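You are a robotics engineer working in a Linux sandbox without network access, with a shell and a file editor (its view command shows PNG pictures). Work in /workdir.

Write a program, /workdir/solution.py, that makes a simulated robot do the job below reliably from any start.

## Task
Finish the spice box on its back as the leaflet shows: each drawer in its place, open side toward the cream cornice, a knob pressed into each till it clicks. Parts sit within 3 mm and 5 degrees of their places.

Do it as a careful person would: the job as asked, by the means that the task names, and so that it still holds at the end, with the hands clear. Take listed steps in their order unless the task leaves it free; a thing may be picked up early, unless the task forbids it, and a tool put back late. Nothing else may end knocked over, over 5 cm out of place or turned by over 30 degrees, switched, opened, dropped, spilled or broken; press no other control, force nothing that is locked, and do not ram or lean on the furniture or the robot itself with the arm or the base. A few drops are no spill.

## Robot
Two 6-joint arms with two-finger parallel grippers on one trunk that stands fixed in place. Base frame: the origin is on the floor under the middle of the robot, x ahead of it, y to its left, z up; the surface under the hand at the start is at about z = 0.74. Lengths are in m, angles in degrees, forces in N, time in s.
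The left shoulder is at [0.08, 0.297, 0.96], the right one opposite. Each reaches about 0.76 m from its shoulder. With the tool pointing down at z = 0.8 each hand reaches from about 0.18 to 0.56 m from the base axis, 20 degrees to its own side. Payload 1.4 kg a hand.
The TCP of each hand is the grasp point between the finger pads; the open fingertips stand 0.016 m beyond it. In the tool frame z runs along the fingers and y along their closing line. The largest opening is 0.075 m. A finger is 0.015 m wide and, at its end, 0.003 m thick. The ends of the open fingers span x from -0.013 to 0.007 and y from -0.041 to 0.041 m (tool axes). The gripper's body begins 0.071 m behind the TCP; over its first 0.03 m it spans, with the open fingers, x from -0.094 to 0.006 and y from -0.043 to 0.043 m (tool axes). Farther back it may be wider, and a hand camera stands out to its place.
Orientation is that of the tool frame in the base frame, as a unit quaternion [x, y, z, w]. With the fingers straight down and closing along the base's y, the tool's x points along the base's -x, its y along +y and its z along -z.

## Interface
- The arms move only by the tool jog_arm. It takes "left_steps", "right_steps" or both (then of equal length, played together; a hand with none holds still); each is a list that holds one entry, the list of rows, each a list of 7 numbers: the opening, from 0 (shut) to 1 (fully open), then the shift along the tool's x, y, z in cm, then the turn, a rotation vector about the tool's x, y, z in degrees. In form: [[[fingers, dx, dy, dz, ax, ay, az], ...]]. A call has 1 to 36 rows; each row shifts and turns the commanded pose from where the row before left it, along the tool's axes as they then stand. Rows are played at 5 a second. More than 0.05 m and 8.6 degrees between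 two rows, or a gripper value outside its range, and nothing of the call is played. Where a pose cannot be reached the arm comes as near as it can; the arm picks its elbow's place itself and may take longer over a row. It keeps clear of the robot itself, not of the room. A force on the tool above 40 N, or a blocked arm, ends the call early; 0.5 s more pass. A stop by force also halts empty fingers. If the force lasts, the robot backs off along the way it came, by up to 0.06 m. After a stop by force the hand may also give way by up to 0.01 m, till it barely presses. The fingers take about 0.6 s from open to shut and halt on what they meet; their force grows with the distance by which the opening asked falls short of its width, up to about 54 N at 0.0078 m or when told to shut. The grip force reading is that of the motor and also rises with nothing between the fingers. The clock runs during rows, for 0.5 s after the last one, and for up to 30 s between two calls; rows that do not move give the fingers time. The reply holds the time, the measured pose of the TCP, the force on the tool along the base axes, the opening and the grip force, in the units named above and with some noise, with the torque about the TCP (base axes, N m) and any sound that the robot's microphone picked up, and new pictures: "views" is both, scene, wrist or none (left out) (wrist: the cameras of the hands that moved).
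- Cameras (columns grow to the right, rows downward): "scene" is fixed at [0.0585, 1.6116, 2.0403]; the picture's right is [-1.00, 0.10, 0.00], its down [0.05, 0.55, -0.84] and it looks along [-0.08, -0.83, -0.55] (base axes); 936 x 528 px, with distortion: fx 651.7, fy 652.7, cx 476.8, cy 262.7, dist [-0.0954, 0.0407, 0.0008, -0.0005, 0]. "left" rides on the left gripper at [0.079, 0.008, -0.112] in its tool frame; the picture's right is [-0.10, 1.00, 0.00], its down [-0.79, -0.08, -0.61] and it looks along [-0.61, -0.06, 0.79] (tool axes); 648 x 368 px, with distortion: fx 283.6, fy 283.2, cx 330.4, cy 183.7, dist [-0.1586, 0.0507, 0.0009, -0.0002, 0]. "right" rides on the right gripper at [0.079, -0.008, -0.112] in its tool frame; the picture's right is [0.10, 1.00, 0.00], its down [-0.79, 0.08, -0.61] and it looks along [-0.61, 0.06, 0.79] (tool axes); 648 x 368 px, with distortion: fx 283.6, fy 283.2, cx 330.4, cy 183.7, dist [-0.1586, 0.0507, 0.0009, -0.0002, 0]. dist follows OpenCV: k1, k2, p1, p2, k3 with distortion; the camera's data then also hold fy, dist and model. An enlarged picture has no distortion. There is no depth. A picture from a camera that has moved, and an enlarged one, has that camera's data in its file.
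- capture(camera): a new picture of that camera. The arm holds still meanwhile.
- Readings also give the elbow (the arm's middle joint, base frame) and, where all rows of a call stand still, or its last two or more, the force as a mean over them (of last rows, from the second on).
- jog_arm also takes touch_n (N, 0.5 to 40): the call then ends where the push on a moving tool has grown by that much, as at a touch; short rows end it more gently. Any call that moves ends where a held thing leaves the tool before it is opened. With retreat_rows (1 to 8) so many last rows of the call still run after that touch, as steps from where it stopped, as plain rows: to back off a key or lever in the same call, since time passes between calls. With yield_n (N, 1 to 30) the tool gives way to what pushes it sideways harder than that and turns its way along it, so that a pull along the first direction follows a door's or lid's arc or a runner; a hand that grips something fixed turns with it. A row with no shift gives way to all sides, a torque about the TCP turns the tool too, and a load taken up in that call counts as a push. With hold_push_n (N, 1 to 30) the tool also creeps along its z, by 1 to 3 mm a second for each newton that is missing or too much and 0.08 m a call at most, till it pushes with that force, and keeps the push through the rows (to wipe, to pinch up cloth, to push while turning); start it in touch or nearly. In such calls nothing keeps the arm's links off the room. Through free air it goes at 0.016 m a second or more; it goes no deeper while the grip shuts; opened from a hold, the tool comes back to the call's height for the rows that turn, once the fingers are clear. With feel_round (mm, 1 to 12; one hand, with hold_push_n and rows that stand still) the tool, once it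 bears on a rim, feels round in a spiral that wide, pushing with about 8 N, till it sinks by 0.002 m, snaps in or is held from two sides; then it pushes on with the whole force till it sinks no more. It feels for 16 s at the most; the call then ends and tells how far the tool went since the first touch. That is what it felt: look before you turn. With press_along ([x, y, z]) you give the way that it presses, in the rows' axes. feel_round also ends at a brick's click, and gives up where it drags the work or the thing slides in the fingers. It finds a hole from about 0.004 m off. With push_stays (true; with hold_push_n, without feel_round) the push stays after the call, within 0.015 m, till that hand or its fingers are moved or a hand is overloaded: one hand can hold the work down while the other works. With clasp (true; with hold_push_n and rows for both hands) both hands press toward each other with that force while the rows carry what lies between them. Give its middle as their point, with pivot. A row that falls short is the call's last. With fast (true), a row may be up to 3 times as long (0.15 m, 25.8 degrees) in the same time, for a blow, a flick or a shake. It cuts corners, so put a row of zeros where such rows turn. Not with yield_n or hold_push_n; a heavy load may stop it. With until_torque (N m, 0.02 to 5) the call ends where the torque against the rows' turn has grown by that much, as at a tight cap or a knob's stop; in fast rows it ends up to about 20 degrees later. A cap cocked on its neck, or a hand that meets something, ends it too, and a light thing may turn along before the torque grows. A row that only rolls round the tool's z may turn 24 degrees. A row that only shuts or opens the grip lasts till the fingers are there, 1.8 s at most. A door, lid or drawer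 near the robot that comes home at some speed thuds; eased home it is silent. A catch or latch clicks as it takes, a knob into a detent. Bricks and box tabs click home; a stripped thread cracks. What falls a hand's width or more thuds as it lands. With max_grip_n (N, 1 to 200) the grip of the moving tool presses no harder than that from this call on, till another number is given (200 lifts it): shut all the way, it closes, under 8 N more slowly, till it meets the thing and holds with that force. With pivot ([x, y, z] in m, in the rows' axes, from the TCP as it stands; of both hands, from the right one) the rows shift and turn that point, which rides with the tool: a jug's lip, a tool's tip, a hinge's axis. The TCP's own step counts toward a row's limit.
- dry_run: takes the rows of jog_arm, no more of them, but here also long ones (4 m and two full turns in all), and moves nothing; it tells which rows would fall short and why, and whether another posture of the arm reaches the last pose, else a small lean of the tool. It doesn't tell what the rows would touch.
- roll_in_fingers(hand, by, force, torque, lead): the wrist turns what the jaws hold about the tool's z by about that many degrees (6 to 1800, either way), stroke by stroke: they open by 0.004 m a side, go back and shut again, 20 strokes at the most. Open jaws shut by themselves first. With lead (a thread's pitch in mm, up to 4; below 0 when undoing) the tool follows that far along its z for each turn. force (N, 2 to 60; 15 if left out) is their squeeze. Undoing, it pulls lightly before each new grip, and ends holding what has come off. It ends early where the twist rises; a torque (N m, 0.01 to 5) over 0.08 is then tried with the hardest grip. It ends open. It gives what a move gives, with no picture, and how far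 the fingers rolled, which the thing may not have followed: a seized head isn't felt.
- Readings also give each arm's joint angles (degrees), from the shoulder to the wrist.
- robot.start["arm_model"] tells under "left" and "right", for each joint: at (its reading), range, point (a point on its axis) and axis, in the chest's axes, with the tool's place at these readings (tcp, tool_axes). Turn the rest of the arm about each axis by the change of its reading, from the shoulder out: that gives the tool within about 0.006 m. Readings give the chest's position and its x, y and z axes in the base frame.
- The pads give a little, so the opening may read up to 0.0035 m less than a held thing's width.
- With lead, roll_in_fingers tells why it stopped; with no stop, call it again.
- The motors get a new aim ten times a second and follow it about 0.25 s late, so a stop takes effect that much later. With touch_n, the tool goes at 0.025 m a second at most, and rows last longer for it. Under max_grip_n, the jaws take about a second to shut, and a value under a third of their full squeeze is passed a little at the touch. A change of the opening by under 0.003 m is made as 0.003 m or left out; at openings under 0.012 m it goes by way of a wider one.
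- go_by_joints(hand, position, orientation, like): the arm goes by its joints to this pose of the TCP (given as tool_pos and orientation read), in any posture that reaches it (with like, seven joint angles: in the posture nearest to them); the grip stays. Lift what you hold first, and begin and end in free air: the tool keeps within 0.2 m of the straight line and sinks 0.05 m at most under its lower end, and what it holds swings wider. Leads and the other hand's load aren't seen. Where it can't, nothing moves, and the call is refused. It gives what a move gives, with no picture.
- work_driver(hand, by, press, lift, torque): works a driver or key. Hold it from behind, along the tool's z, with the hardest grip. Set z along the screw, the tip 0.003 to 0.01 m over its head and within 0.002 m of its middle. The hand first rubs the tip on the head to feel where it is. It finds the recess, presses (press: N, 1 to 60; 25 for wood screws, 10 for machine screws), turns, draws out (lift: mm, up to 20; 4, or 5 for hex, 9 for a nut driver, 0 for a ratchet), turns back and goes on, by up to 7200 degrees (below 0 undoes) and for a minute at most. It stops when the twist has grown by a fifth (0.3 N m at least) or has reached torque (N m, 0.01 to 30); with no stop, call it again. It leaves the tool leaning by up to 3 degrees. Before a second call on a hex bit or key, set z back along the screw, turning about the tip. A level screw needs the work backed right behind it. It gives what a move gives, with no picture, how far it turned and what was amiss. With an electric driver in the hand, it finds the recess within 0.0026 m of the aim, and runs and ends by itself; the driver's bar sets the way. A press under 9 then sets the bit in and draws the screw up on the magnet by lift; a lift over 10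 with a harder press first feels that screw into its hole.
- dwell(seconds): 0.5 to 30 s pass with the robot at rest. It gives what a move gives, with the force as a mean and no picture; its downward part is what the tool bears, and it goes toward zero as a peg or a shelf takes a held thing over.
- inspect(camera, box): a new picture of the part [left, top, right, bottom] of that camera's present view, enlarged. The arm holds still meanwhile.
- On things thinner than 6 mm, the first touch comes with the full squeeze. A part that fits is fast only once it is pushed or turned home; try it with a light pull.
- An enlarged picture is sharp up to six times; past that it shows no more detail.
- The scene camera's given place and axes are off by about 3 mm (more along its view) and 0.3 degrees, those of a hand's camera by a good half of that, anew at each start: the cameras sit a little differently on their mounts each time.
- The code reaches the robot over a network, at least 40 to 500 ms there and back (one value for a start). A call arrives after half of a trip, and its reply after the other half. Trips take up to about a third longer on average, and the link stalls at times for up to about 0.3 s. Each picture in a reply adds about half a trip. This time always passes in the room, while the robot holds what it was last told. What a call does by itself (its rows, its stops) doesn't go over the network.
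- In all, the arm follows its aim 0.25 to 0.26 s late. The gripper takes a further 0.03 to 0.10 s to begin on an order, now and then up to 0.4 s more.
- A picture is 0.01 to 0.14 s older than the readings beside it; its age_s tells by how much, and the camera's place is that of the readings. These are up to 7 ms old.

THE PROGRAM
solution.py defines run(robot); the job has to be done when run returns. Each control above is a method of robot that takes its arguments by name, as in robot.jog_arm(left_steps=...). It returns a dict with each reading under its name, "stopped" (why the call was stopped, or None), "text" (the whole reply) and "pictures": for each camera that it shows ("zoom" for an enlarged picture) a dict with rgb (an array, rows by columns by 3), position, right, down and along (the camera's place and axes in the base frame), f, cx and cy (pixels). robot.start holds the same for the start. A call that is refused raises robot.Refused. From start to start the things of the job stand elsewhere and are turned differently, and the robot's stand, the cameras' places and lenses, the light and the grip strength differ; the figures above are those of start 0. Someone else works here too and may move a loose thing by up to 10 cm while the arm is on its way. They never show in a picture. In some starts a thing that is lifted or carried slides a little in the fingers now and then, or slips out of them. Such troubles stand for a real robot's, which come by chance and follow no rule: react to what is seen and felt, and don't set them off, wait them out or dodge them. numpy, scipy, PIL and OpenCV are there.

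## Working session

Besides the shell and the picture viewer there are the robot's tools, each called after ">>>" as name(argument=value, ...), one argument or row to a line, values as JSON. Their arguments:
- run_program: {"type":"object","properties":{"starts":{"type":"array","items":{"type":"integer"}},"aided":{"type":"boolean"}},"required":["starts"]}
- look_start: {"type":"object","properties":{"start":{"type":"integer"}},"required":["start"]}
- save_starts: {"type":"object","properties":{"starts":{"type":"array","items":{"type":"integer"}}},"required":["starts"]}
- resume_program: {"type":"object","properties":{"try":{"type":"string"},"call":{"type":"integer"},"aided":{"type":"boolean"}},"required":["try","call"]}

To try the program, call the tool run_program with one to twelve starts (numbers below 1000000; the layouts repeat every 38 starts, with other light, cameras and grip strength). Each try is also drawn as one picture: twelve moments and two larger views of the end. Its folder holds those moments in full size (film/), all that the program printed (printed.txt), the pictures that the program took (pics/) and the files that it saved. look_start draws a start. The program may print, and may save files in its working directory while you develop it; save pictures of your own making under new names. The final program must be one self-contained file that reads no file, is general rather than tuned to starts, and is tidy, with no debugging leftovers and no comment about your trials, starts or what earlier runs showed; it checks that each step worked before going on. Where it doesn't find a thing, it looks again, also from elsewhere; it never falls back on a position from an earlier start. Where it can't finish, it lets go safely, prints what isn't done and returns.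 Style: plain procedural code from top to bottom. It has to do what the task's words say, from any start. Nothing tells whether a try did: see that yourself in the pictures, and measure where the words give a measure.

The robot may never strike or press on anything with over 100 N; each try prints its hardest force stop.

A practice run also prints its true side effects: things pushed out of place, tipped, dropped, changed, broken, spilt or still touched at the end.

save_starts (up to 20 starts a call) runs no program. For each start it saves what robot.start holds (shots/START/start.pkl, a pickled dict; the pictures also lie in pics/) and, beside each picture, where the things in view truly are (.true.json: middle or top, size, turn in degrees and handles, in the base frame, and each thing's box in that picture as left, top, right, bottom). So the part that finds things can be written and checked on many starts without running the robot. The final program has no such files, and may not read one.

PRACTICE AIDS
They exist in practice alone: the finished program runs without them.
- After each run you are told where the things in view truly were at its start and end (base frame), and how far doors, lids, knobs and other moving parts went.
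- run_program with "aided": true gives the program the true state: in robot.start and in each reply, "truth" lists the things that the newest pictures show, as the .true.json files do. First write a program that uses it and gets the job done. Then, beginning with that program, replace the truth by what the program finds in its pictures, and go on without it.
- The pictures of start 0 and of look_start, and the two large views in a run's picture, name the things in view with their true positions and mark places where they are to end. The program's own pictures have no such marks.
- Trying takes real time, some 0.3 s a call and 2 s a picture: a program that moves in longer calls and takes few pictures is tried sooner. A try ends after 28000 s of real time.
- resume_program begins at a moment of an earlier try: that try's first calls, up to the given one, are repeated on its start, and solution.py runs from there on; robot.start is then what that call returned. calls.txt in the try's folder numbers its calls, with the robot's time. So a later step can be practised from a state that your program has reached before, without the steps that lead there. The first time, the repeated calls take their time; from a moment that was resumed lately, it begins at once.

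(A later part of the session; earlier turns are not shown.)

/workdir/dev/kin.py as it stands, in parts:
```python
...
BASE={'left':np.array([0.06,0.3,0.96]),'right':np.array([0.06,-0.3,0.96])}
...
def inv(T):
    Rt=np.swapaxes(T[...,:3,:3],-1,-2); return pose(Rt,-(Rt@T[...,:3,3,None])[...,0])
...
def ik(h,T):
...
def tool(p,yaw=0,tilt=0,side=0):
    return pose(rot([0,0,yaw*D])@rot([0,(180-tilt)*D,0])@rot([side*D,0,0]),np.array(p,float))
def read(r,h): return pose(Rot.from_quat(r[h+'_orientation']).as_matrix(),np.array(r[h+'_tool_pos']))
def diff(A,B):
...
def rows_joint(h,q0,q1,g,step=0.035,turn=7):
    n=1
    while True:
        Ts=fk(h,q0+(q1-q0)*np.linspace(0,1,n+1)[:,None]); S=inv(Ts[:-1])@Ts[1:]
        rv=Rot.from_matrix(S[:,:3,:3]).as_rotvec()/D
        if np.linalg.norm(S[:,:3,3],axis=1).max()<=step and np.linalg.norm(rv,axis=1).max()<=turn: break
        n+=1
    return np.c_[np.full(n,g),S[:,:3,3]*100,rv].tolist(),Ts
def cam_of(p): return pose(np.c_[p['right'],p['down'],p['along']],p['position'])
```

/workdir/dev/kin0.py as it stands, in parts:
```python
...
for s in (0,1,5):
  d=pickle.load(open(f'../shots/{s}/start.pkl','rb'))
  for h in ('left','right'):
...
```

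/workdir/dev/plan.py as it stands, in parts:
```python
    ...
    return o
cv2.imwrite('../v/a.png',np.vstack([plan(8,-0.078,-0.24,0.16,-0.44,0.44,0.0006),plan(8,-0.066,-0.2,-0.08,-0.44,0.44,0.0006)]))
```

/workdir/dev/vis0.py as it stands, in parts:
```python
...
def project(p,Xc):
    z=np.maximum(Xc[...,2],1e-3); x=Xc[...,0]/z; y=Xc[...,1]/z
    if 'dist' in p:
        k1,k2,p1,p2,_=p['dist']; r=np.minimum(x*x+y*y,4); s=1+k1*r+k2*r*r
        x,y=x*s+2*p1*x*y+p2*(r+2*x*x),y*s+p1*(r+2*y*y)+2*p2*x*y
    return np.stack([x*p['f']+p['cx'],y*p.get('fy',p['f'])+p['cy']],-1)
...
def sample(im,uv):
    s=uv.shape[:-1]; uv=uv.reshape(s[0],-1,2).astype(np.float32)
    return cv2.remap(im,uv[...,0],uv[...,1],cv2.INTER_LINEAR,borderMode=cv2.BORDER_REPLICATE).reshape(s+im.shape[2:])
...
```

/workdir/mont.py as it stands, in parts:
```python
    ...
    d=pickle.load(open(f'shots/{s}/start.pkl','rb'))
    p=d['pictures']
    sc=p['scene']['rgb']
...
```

```bash
cd /workdir/dev; R=$(ls -d ../runs/*_start2 | tail -1); head -22 $R/printed.txt; cat > grip0.py <<E
from vis0 import *
import pickle
log=pickle.load(open('$R/log.pkl','rb')); ims=[]
for e,(a,b) in zip(log[:4],((0,2),(1,2),(1,2),(1,0))):
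    T=inv(cam_of(e['p']))@read(e['r'],'right'); res=0.0006
    v0,v1=(-0.29,0.04) if b==2 else (-0.17,0.16)
    g=np.mgrid[v0:v1:res,-0.14:0.14:res]; X=np.zeros(g[0].shape+(3,)); X[...,b]=g[0]; X[...,a]=g[1]
    if a==1 and b==2: X[...,0]=-0.03
    if b==0: X[...,2]=-0.08
    o=sample(e['p']['rgb'],project(e['p'],X@T[:3,:3].T+T[:3,3]))[:,:,::-1]; o=(255*(o/255.)**0.55).astype(np.uint8).copy()
    for k in range(-140,140,20): u=int(round((k/1000+0.14)/res)); cv2.line(o,(u,0),(u,8),(0,0,255)); cv2.putText(o,str(k),(u-12,20),0,0.3,(0,0,255)); o[::4,u]=(0,0,255)
    for k in range(int(v0*1000)+10,int(v1*1000),20): u=int(round((k/1000-v0)/res)); cv2.putText(o,str(k),(2,u+4),0,0.35,(0,0,255)); o[u,::4]=(0,0,255)
    ims.append(o[:549]); print(inv(T)[:3,3])
cv2.imwrite('../v/a.png',np.hstack(ims)); cv2.imwrite('../v/b.png',np.hstack([e['p']['rgb'][:,:,::-1] for e in log[4:]]))
E
python3 grip0.py
```

```text
y 18.134614500334322
x 20.34604388092535
xc 20.34604388092535
z 0.6157504294893322
blue 39.931226024948295 [ 0.4  -0.37  0.88]
purple 36.245380585455706 [ 0.31 -0.35  0.88]
knob -12.363272328632307 [ 0.49 -0.35  0.86]
s: [-9.6, 55.7, 0.0, 43.0, 86.5, 91.8, 27.8]
right_elbow: [0.295, -0.3399, 1.1089]
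right hand out of reach, approached as far as the arm can: row 9 (row 9: joint 4 at its end (1 is at the shoulder); short by 0.008 m and 3.0 degrees)
right joints allow a turn about the tool's z of: [90.0, -10.0]
chest position: [0.0001, 0.0001, 0.9598]
chest axes: [[1.0, 0.0, 0.0], [0.0, 1.0, 0.0], [0.0, 0.0, 1.0]]
0 0 e [ -3.34  -8.51  14.23  -8.96  10.28 -16.76] lag [ -3.25  -8.56  14.87  -9.56  10.25 -16.67]
0 1 e [-2.55  2.66 -4.98  5.31  4.59 -1.03] lag [ -5.8   -5.89   9.89  -4.24  14.84 -17.71]
0 2 e [ 1.85 -2.42  7.71 -1.1  -1.45  0.51] lag [ -3.96  -1.22   6.51  -0.38  13.39 -17.2 ]
0 3 e [ -3.72  -4.55   7.52  -5.7    9.81 -16.81] lag [ -3.4   -5.77  14.03  -6.42   9.17 -16.09]
0 4 e [-1.82  0.33 -4.17  1.78  3.64 -2.32] lag [ -5.21  -5.44   9.86  -4.64  12.81 -18.41]
1 0 e [ 0.92 -3.44  9.06 -2.5   0.16  1.42] lag [ -4.06  -2.14   7.48  -1.49  12.89 -16.78]
1 1 e [ -3.69  -3.32   4.67  -2.6   -0.97 -16.07] lag [ -3.37  -5.47  12.14  -4.08  11.92 -15.35]
1 2 e [-1.72 -1.1  -0.44 -2.35 10.54 -3.53] lag [ -5.09  -6.57  11.7   -6.43   9.9  -18.88]
1 3 e [-0.64  0.73  9.59  1.22  7.51  4.2 ] lag [ -5.73  -5.84   8.39  -5.2   17.41 -14.68]
[-0.05519106 -1.03849567 -0.33461179]
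[-1.03551349  0.02537609 -0.35719622]
[-1.03460143  0.03165075 -0.3607047 ]
[-0.22884473  0.04113182  0.95430335]
```

View /workdir/v/a.png

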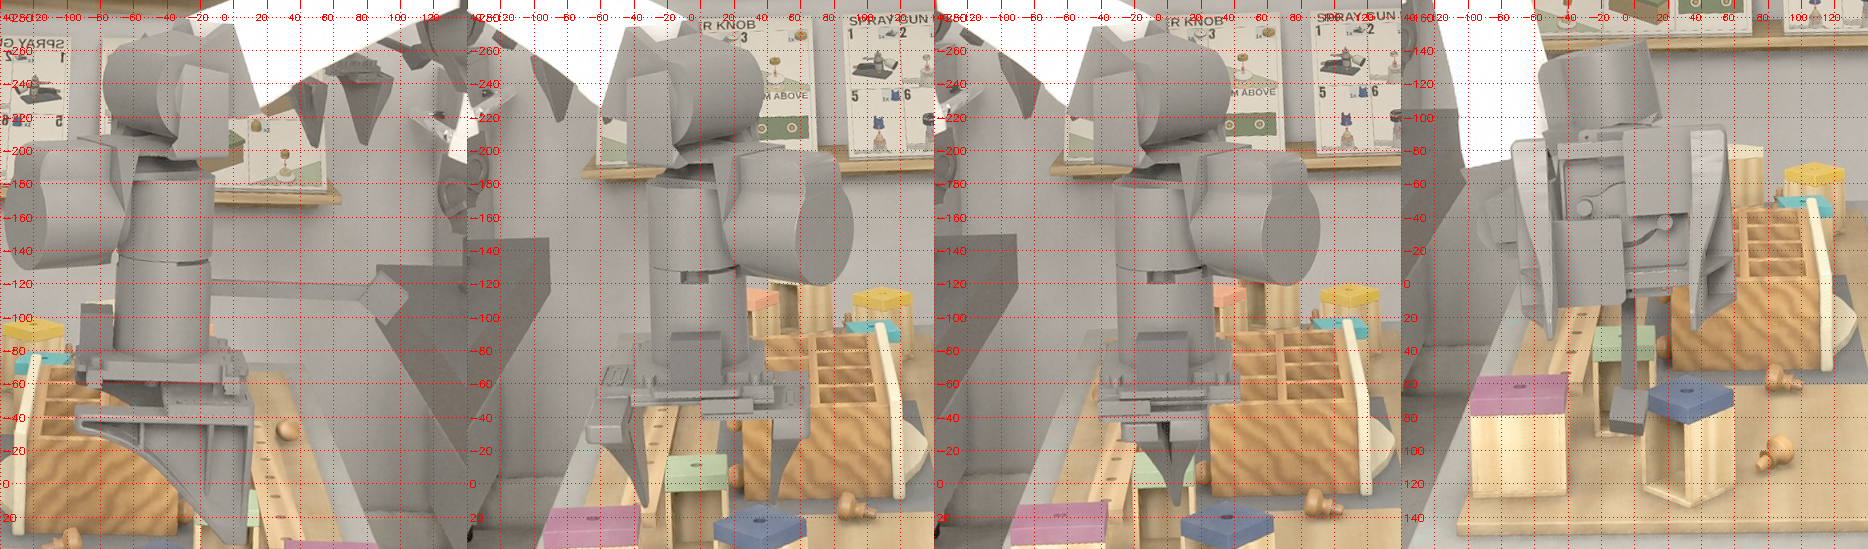

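View /workdir/v/b.png

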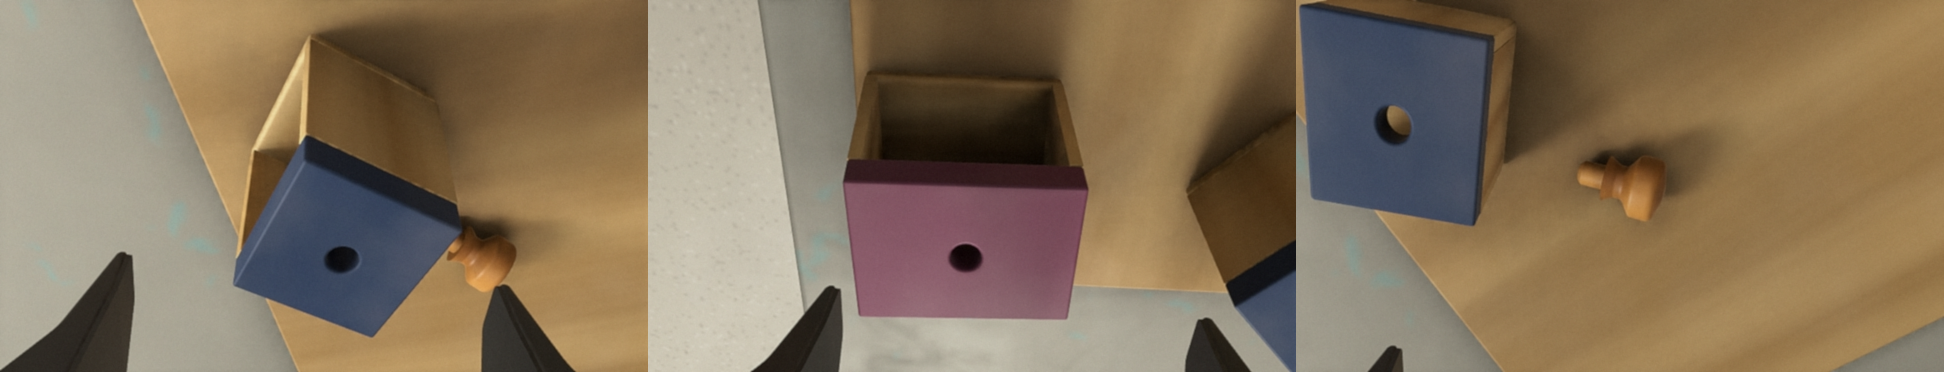

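```bash
cd /workdir; cat > solution.py <<'E'
import sys; sys.path.insert(0,'/workdir/dev')
from vis0 import *
import pickle
np.set_printoptions(precision=2,suppress=True,linewidth=160)
def run(robot):
    F=open('out.txt','w'); P=lambda *a:print(*a,file=F,flush=True)
    cmd={h:ik(h,read(robot.start,h))[0] for h in BASE}; h='right'
    def go(q,g=1,still=1,**k):
        rows=rows_joint(h,cmd[h],q,g)[0]+[[g,0,0,0,0,0,0]]*still
        r=robot.jog_arm(**{h+'_steps':[rows]},**k); cmd[h]=q
        if r['stopped'] or 'reach' in r['text']: P(r['stopped'],r['text'].split('right_elbow')[1][25:-100])
        go.r=r; return r
    def Q(): return ik(h,read(go.r,h))[0]
    def gbj(T):
        go.r=robot.go_by_joints(hand=h,position=T[:3,3].tolist(),orientation=Rot.from_matrix(T[:3,:3]).as_quat().tolist()); cmd[h]=ik(h,T)[0]
    def rep(tag): P(tag,go.r['time'],'lag',(cmd[h]-Q())/D,'pos',np.array(go.r[h+'_tool_pos'])*1000,go.r[h+'_ft_force'],go.r[h+'_moment'])
    gbj(tool([0.45,-0.3,0.95],10,20)); rep('gbj'); P(go.r['text'].split('right_elbow')[1]); go(cmd[h]); rep('zero')
    gbj(tool([0.45,-0.3,0.945],10,20)); rep('gbj'); go(cmd[h]); rep('zero')
    for j in range(6):
        q0=cmd[h].copy(); line=[]
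        for s in [1]*8+[-1]*12:
            a=Q()[j]; q=cmd[h].copy(); q[j]+=s*D*(0.25 if j==0 else 0.5); go(q,still=0); line.append((round((cmd[h]-Q())[j]/D,2)))
        P(j,[float(x) for x in line]); go(q0)
    gbj(tool([0.35,-0.55,0.85],-30,10)); go(ik(h,tool([0.35,-0.55,0.78],-30,10))[0],g=0); rep('pre')
    go(ik(h,tool([0.35,-0.55,0.72],-30,10))[0],g=0,still=0,touch_n=4); rep('touch'); cmd[h]=Q(); go(cmd[h],0); rep('zero'); go(cmd[h],0); rep('zero')
    go(ik(h,tool([0.35,-0.55,0.80],-30,10))[0],g=0); rep('up'); go(ik(h,tool([0.35,-0.55,0.78],-30,10))[0],g=0); rep('pre')
    r=robot.jog_arm(right_steps=[[[0,0,0,0,0,0,0]]*15],hold_push_n=10); go.r=r; rep('hold'); P(r['text'].split('right_elbow')[1]); cmd[h]=Q(); go(cmd[h],0); rep('zero')
    go(ik(h,tool([0.35,-0.55,0.80],-30,10))[0],g=0); rep('up'); go(ik(h,tool([0.35,-0.55,0.78],-30,10))[0],g=0); rep('pre')
    gbj(tool([0.35,-0.55,0.80],-30,10));go(ik(h,tool([0.35,-0.55,0.78],-30,10))[0],g=0); rep('pre synced')
    for z in (0.75,0.74,0.73,0.72,0.70): go(ik(h,tool([0.35,-0.55,z],-30,10))[0],g=0); rep(z)
    gbj(tool([0.35,-0.55,0.85],-30,10))
    r=robot.dry_run(right_steps=[[[1,10,0,0,0,0,0],[1,10,0,0,0,0,0],[1,10,0,0,0,0,0]]]); P({k:v for k,v in r.items() if k!='pictures'})
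E
```

```text
(no output)
```

>>> run_program(
  starts=[2],
)

```text
start 2: the program ran to its end; ended at 129 s after 150 calls; force stops 0; side effects: none; picture: runs/007_start2/film.png
truly, at the start (base frame, m): blue spice drawer middle [0.423, -0.378, 0.784], turned 137.0 degrees; teal spice drawer middle [0.526, 0.136, 0.784], turned 100.0 degrees; green spice drawer middle [0.373, -0.261, 0.784], turned -179.0 degrees; yellow spice drawer middle [0.543, 0.274, 0.784], turned -47.0 degrees; purple spice drawer middle [0.307, -0.366, 0.784], turned 2.0 degrees; orange spice drawer middle [0.393, 0.294, 0.784], turned 145.0 degrees; cream spice drawer middle [0.454, 0.405, 0.78], turned 125.0 degrees; wooden peg knob middle [0.508, 0.388, 0.756], turned 56.0 degrees; wooden peg knob middle [0.377, -0.208, 0.758], turned 138.0 degrees; wooden peg knob middle [0.293, 0.127, 0.758], turned 106.0 degrees; wooden peg knob middle [0.425, -0.233, 0.758], turned -136.0 degrees; wooden peg knob middle [0.495, -0.192, 0.758], turned -42.0 degrees; wooden peg knob middle [0.481, -0.342, 0.758], turned -100.0 degrees; wooden peg knob middle [0.422, 0.136, 0.758], turned 43.0 degrees; spice box middle [0.478, -0.028, 0.791], turned -90.0 degrees; spice box work board middle [0.435, -0.028, 0.75], turned -90.0 degrees
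truly, at the end (base frame, m): blue spice drawer middle [0.423, -0.378, 0.784], turned 137.0 degrees; teal spice drawer middle [0.526, 0.136, 0.784], turned 100.0 degrees; green spice drawer middle [0.373, -0.261, 0.784], turned -179.0 degrees; yellow spice drawer middle [0.543, 0.274, 0.784], turned -47.0 degrees; purple spice drawer middle [0.307, -0.366, 0.784], turned 2.0 degrees; orange spice drawer middle [0.393, 0.294, 0.784], turned 145.0 degrees; cream spice drawer middle [0.454, 0.405, 0.78], turned 125.0 degrees; wooden peg knob middle [0.508, 0.388, 0.756], turned 56.0 degrees; wooden peg knob middle [0.377, -0.208, 0.758], turned 138.0 degrees; wooden peg knob middle [0.293, 0.127, 0.758], turned 106.0 degrees; wooden peg knob middle [0.425, -0.233, 0.758], turned -136.0 degrees; wooden peg knob middle [0.495, -0.192, 0.758], turned -42.0 degrees; wooden peg knob middle [0.481, -0.342, 0.758], turned -100.0 degrees; wooden peg knob middle [0.422, 0.136, 0.758], turned 43.0 degrees; spice box middle [0.478, -0.028, 0.791], turned -90.0 degrees; spice box work board middle [0.435, -0.028, 0.75], turned -90.0 degrees
```

```bash
cd /workdir; cat $(ls -d runs/*_start2 | tail -1)/out.txt | grep -v chest
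```

```text
gbj 1.2 lag [-0.29  0.9  -1.11 -2.44  0.67  2.2 ] pos [ 435.1 -301.6  948.7] [-3.8, -0.6, -1.6] [-0.05, 0.11, 0.04]
: [0.1541, -0.3001, 1.2131]
zero 2.1 lag [-0.4   0.91 -1.07 -1.42  0.8   0.82] pos [ 439.4 -300.2  949.5] [-5.0, 0.6, -2.3] [-0.04, 0.06, 0.03]
gbj 2.9 lag [-0.35  0.95 -0.05 -1.66  0.84  0.75] pos [ 443.1 -300.6  949.7] [-1.9, -0.2, -0.2] [-0.03, 0.07, 0.06]
zero 3.9 lag [-0.34  0.96 -0.06 -1.53  0.82  0.76] pos [ 443.6 -300.6  949.8] [-2.5, 0.2, 0.5] [-0.06, 0.07, 0.03]
0 [-0.06, -0.01, 0.16, 0.36, 0.59, 0.35, 0.33, 0.27, 0.04, -0.06, -0.16, -0.38, -0.58, -0.43, -0.65, -0.45, -0.57, -0.43, -0.63, -0.53]
1 [1.29, 1.19, 1.34, 1.03, 1.3, 1.69, 1.62, 1.55, 1.04, 0.54, 0.0, -0.38, -0.87, -1.31, -1.87, -2.01, -2.09, -1.96, -1.94, -1.89]
2 [0.38, 0.85, 0.69, 0.96, 1.52, 0.75, 1.0, 1.02, 0.5, 0.02, -0.44, -1.01, -0.7, -1.11, -1.56, -0.94, -1.06, -1.54, -0.83, -1.06]
3 [-0.15, 0.38, 0.88, 1.38, 1.52, 1.23, 1.36, 1.42, 0.95, 0.44, -0.06, -0.54, -1.04, -1.17, -1.29, -1.48, -1.75, -1.32, -1.52, -1.78]
4 [1.08, 1.34, 1.01, 1.28, 1.08, 1.39, 1.29, 1.06, 0.32, -0.06, -0.54, -1.06, -1.07, -1.22, -1.12, -1.16, -1.21, -1.33, -1.25, -1.29]
5 [0.88, 0.91, 0.99, 0.95, 0.93, 0.94, 1.07, 0.99, 0.3, -0.05, -0.53, -1.03, -1.04, -1.05, -1.13, -1.14, -1.07, -1.19, -1.24, -1.28]
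pre 107.3 lag [ 0.3   1.26  0.66 -1.29 -0.24 -0.37] pos [ 351.4 -552.6  790.4] [-0.3, -0.4, 2.1] [0.07, 0.07, 0.02]
stopped in row 2 (right hand): the force on the tool changed by as much as was asked; the commanded pose now lies on the row's line, as far along as the tool got ]
right joints allow a turn about the tool's z of: [130.0, -110.0]
stopped in row 2 (right hand): the force on the tool changed 
touch 109.9 lag [ 0.25  5.06  1.59 -5.88 -0.18 -0.28] pos [ 353.9 -554.6  757.5] [0.8, 1.2, 4.1] [-0.09, -0.03, -0.03]
zero 110.9 lag [-0.01  0.02 -0.02 -0.01  0.   -0.01] pos [ 353.9 -554.5  757.6] [-0.8, -0.3, 2.4] [-0.05, -0.04, -0.02]
zero 111.9 lag [-0.01  0.02 -0.02 -0.01  0.   -0.01] pos [ 353.9 -554.5  757.6] [-0.7, 0.1, 1.3] [-0.05, -0.04, 0.01]
up 113.1 lag [ 0.09 -1.42 -0.99  1.39 -0.21 -0.27] pos [ 346.5 -546.7  787.4] [-0.5, -0.7, -2.5] [-0.04, -0.03, -0.06]
pre 114.0 lag [ 0.13  0.96  0.19 -1.24 -0.14 -0.27] pos [ 349.  -549.5  786.8] [0.6, -0.4, -0.1] [0.07, 0.07, -0.06]
hold 117.6 lag [ 0.21 -3.83  0.33  3.52 -0.2  -0.19] pos [ 352.9 -553.4  756.6] [-5.5, 4.2, 12.4] [0.0, -0.08, -0.02]
: [0.2061, -0.4251, 1.1599]
right joints allow a turn about the tool's z of: [130.0, -110.0]
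zero 118.6 lag [0. 0. 0. 0. 0. 0.] pos [ 352.9 -553.4  756.6] [-5.7, 4.8, 11.7] [0.04, -0.03, 0.02]
up 119.8 lag [-0.02 -5.06 -1.18  5.17 -0.05 -0.26] pos [ 349.  -548.5  763.5] [0.2, -1.5, -2.1] [-0.01, -0.09, 0.0]
pre 120.8 lag [-0.   -2.83  0.28  2.2  -0.14 -0.26] pos [ 351.9 -550.8  762.9] [-1.2, -0.6, 1.2] [0.05, 0.03, 0.0]
pre synced 122.6 lag [ 0.03  1.    0.29 -1.28 -0.18 -0.24] pos [ 350.  -549.3  787.4] [-0.3, -0.7, 2.2] [0.05, 0.04, 0.0]
0.75 123.6 lag [ 0.11  1.14  0.08 -1.05 -0.13 -0.29] pos [ 350.  -550.2  757.5] [0.1, -0.4, 1.7] [0.08, 0.06, -0.01]
0.74 124.6 lag [ 0.12  2.5   0.36 -2.18 -0.13 -0.18] pos [ 351.7 -551.8  757.1] [-0.9, -0.2, 7.0] [0.09, 0.03, 0.04]
0.73 125.6 lag [ 0.1   3.92  0.51 -3.75 -0.13 -0.2 ] pos [ 351.8 -551.7  756.6] [-2.0, 2.0, 12.7] [0.08, 0.08, -0.02]
0.72 126.6 lag [ 0.11  5.35  0.58 -5.25 -0.13 -0.19] pos [ 351.8 -551.8  755.9] [-6.1, 3.7, 19.5] [0.04, 0.0, 0.03]
0.7 127.6 lag [ 0.22  7.82  1.01 -8.83 -0.22 -0.04] pos [ 350.7 -551.7  753.1] [-7.5, 5.5, 32.1] [0.03, 0.01, 0.04]
{'stopped': None, 'text': "right hand would fall short: row 3 (row 3: the arm would meet the robot's body; short by 0.09 m and 0.0 degrees; no clear posture reaches the last pose from here)", 'right hand would fall short': "row 3 (row 3: the arm would meet the robot's body; short by 0.09 m and 0.0 degrees; no clear posture reaches the last pose from here)"}
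```

```bash
cd /workdir/dev; cat > fing0.py <<'E'
from vis0 import *
import pickle
np.set_printoptions(precision=4,suppress=True,linewidth=160)
ims=[]
for h in ('right','left'):
  Ms=[]
  for s in range(26):
    d=pickle.load(open(f'../shots/{s}/start.pkl','rb')); Ms.append(inv(read(d,h))@cam_of(d['pictures'][h]))
  print(h,np.mean(Ms,0)[:3],np.std(Ms,0)[:3].max(),[pickle.load(open(f'../shots/{s}/start.pkl','rb'))['pictures'][h]['f'] for s in range(8)])
  for sy in (1,-1):
    acc=[]
    for s in range(26):
        d=pickle.load(open(f'../shots/{s}/start.pkl','rb')); p=d['pictures'][h]; T=inv(np.mean(Ms,0)); res=0.00025
        g=np.mgrid[-0.085:0.035:res,-0.09:0.025:res]; X=np.stack([g[1],0*g[0]+sy*0.0375,g[0]],-1)
        acc.append(sample(p['rgb'],project(p,X@T[:3,:3].T+T[:3,3])))
    o=(255*(np.median(acc,0)/255.)**0.5).astype(np.uint8)[:,:,::-1].copy()
    for k in range(-90,25,10): u=int(round((k/1000+0.09)/res)); cv2.putText(o,str(k),(u-12,12),0,0.3,(0,0,255)); o[::4,u]=(0,0,255)
    for k in range(-80,35,10): u=int(round((k/1000+0.085)/res)); cv2.putText(o,str(k),(2,u+4),0,0.35,(0,0,255)); o[u,::4]=(0,0,255)
    ims.append(o)
cv2.imwrite('../v/a.png',np.hstack(ims))
E
python3 fing0.py
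```

```text
right [[ 0.0973 -0.7873 -0.6089  0.079 ]
 [ 0.9953  0.0768  0.0596 -0.0077]
 [-0.0002 -0.6118  0.791  -0.1127]] 0.0010614526969817183 [283.6, 283.6, 283.6, 283.6, 283.6, 283.6, 283.6, 283.6]
left [[-0.0977 -0.7869 -0.6093  0.0789]
 [ 0.9952 -0.0774 -0.0597  0.0078]
 [-0.0002 -0.6122  0.7907 -0.1122]] 0.0012245346487224059 [283.6, 283.6, 283.6, 283.6, 283.6, 283.6, 283.6, 283.6]
```

View /workdir/v/a.png

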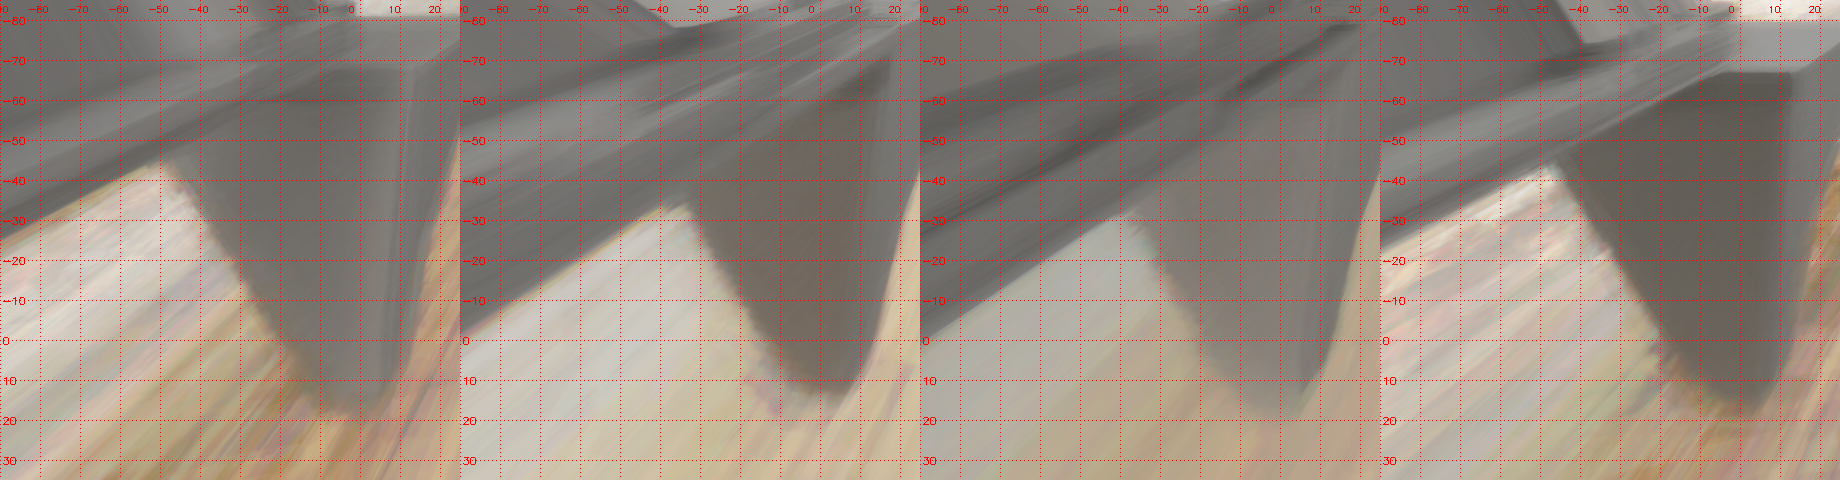

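```bash
cd /workdir; ls; ls dev runs; cat dev/kin.py; cat dev/vis0.py
```

```text
dev
grid.py
mont.py
pics
runs
shots
solution.py
start0
v
dev:
__pycache__
ba0.pkl
ba0.py
ba1.pkl
ba1.py
ba2.pkl
ba2.py
ba3.py
err0.pkl
err0.py
err1.py
err2.py
fing0.py
g0.py
grip0.py
kin.py
kin0.py
plan.py
vis0.py

runs:
003_start1
004_start1
005_start1
005_start19
005_start8
006_start2
007_start2
import numpy as np
from scipy.spatial.transform import Rotation as Rot
D=np.pi/180
BASE={'left':np.array([0.06,0.3,0.96]),'right':np.array([0.06,-0.3,0.96])}
WRIST=np.array([-0.044,0,-0.1662])
LO=np.array([-148,-88,2,-88,-88,-118])*D; HI=np.array([148,118,175,88,88,118])*D
def pose(R,p):
    T=np.zeros(np.shape(p)[:-1]+(4,4)); T[...,:3,:3]=R; T[...,:3,3]=p; T[...,3,3]=1; return T
def rot(v): return Rot.from_rotvec(v).as_matrix()
def inv(T):
    Rt=np.swapaxes(T[...,:3,:3],-1,-2); return pose(Rt,-(Rt@T[...,:3,3,None])[...,0])
def joints_of(r,h):
    j=np.array(r[h+'_joint angles']);s=1 if h=='right' else -1
    return np.array([s*j[0],j[1],j[3],j[4],s*(90-j[5]),s*j[6]])*D
def fk(h,q):
    q=np.asarray(q);a,q2,q3,q4,b,c=[q[...,i,None] for i in range(6)]
    z0=0*a; r=np.concatenate([np.cos(a),np.sin(a),z0],-1); n=np.concatenate([-np.sin(a),np.cos(a),z0],-1); up=np.array([0,0,1.])
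    dr=lambda t:np.sin(t)*r+np.cos(t)*up
    f=q2+q3+q4
    W=BASE[h]+0.02*r+0.264*dr(q2)+0.2522*dr(q2+q3-13.76*D)+0.074*dr(f)
    z=np.cos(b)*dr(f)+np.sin(b)*n; x0=dr(f+np.pi/2); y0=np.cross(z,x0)
    x=np.cos(c)*x0+np.sin(c)*y0; R=np.stack([x,np.cross(z,x),z],-1)
    return pose(R,W-R@WRIST)
def ik(h,T):
    R=T[...,:3,:3]; W=T[...,:3,3]+R@WRIST-BASE[h]
    a=np.arctan2(W[...,1],W[...,0]); ca,sa=np.cos(a),np.sin(a)
    z=R[...,2]; x=R[...,0]
    zr=z[...,0]*ca+z[...,1]*sa; zn=-z[...,0]*sa+z[...,1]*ca
    f=np.arctan2(zr,z[...,2])%(2*np.pi); b=np.arcsin(np.clip(zn,-1,1))
    x0=np.stack([np.cos(f)*ca,np.cos(f)*sa,-np.sin(f)],-1)
    c=np.arctan2((x*np.cross(z,x0)).sum(-1),(x*x0).sum(-1))
    u=np.hypot(W[...,0],W[...,1])-0.02-0.074*np.sin(f); v=W[...,2]-0.074*np.cos(f)
    k=(u*u+v*v-0.264**2-0.2522**2)/(2*0.264*0.2522); e=np.arccos(np.clip(k,-1,1))
    q2=np.arctan2(u,v)-np.arctan2(0.2522*np.sin(e),0.264+0.2522*np.cos(e)); q3=e+13.76*D
    q=np.stack([a,q2,q3,f-q2-q3,b,c],-1)
    room=np.minimum(np.minimum(q-LO,HI-q).min(-1),np.where(k<1,e,(1-k)))
    return q,room
def tool(p,yaw=0,tilt=0,side=0):
    return pose(rot([0,0,yaw*D])@rot([0,(180-tilt)*D,0])@rot([side*D,0,0]),np.array(p,float))
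def read(r,h): return pose(Rot.from_quat(r[h+'_orientation']).as_matrix(),np.array(r[h+'_tool_pos']))
def diff(A,B):
    return (B[:3,3]-A[:3,3])*1000, Rot.from_matrix(B[:3,:3]@A[:3,:3].T).as_rotvec()/D
def rows_to(A,B,g,step=0.03,turn=7):
    dp,dr=diff(A,B); n=int(max(1,np.ceil(np.linalg.norm(dp)/1000/step),np.ceil(np.linalg.norm(dr)/turn)))
    out=[];P=A
    for i in range(1,n+1):
        Q=pose(rot(dr*D*i/n)@A[:3,:3],A[:3,3]+dp/1000*i/n); S=inv(P)@Q; P=Q
        out.append([g]+list(S[:3,3]*100)+list(Rot.from_matrix(S[:3,:3]).as_rotvec()/D))
    return [[float(x) for x in r] for r in out]
if __name__=='__main__':
    import pickle
    np.set_printoptions(precision=2,suppress=True,linewidth=160)
    d=pickle.load(open('../shots/0/start.pkl','rb'))
    for h in BASE:
        q=joints_of(d,h); print(diff(fk(h,q),read(d,h)), (ik(h,read(d,h))[0]-q)/D)
    for z in (0.76,0.82,0.86,0.92,1.0):
        print(z,[(t,[round(x,2) for x in (lambda ok:(ok.min(),ok.max()) if len(ok) else (0,0))(np.array([x for x in np.arange(0.05,0.9,.01) if ik('left',tool([0.06+x,0.3,z],0,t))[1]>5*D]))]) for t in (-30,-15,0,15,30,40)].__repr__().replace('np.float64',''))
def rows_joint(h,q0,q1,g,step=0.035,turn=7):
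    n=1
    while True:
        Ts=fk(h,q0+(q1-q0)*np.linspace(0,1,n+1)[:,None]); S=inv(Ts[:-1])@Ts[1:]
        rv=Rot.from_matrix(S[:,:3,:3]).as_rotvec()/D
        if np.linalg.norm(S[:,:3,3],axis=1).max()<=step and np.linalg.norm(rv,axis=1).max()<=turn: break
        n+=1
    return np.c_[np.full(n,g),S[:,:3,3]*100,rv].tolist(),Ts
def cam_of(p): return pose(np.c_[p['right'],p['down'],p['along']],p['position'])
import cv2,numpy as np
from kin import *
def project(p,Xc):
    z=np.maximum(Xc[...,2],1e-3); x=Xc[...,0]/z; y=Xc[...,1]/z
    if 'dist' in p:
        k1,k2,p1,p2,_=p['dist']; r=np.minimum(x*x+y*y,4); s=1+k1*r+k2*r*r
        x,y=x*s+2*p1*x*y+p2*(r+2*x*x),y*s+p1*(r+2*y*y)+2*p2*x*y
    return np.stack([x*p['f']+p['cx'],y*p.get('fy',p['f'])+p['cy']],-1)
def app(T,X): return X@T[:3,:3].T+T[:3,3]
def sample(im,uv):
    s=uv.shape[:-1]; uv=uv.reshape(s[0],-1,2).astype(np.float32)
    return cv2.remap(im,uv[...,0],uv[...,1],cv2.INTER_LINEAR,borderMode=cv2.BORDER_REPLICATE).reshape(s+im.shape[2:])
def hidden(X,eye,blocks):
    out=np.zeros(len(X),bool); d=eye-X; d=np.where(abs(d)<1e-9,1e-9,d)
    for lo,hi in blocks:
        a=(np.array(lo)+3e-4-X)/d; b=(np.array(hi)-3e-4-X)/d
        t0=np.minimum(a,b).max(1); t1=np.maximum(a,b).min(1)
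        out|=(t1>np.maximum(t0,0))&(t0<1)
    return out
def rect(x0,x1,y0,y1,z):
    c=[(x0,y0,z),(x1,y0,z),(x1,y1,z),(x0,y1,z)]; return [(c[i],c[(i+1)%4]) for i in range(4)]
def along(segs,counts):
    X=[];T=[];I=[]
    for i,((a,b),n) in enumerate(zip(np.array(segs,float),counts)):
        t=(np.arange(n)+0.8)/(n+0.6); X.append(a+(b-a)*t[:,None]); T.append(np.tile((b-a)/np.linalg.norm(b-a),(n,1))); I+= [i]*n
    return np.vstack(X),np.vstack(T),np.array(I)
def search(im,uv,n,R,pol=None):
    t=np.stack([-n[:,1],n[:,0]],1); s=np.arange(-R-1,R+1.01,0.5)
    P=sum(sample(im,uv[:,None]+s[None,:,None]*n[:,None]+k*t[:,None]) for k in (-1,0,1))/3
    G=P[:,2:]-P[:,:-2]; g=np.linalg.norm(G,axis=2); s=s[1:-1]
    pk=(g[:,1:-1]>=g[:,:-2])&(g[:,1:-1]>g[:,2:])
    sc=g[:,1:-1]*pk*np.exp(-0.5*(s[1:-1]/(0.8*R))**2); k=sc.argmax(1)+1; i=np.arange(len(uv))
    a,b,c=g[i,k-1],g[i,k],g[i,k+1]
    return s[k]+0.25*(a-c)/np.minimum(a-2*b+c,-1e-6), sc.max(1)
def twist(x): return pose(rot(x[:3]),x[3:6])
```

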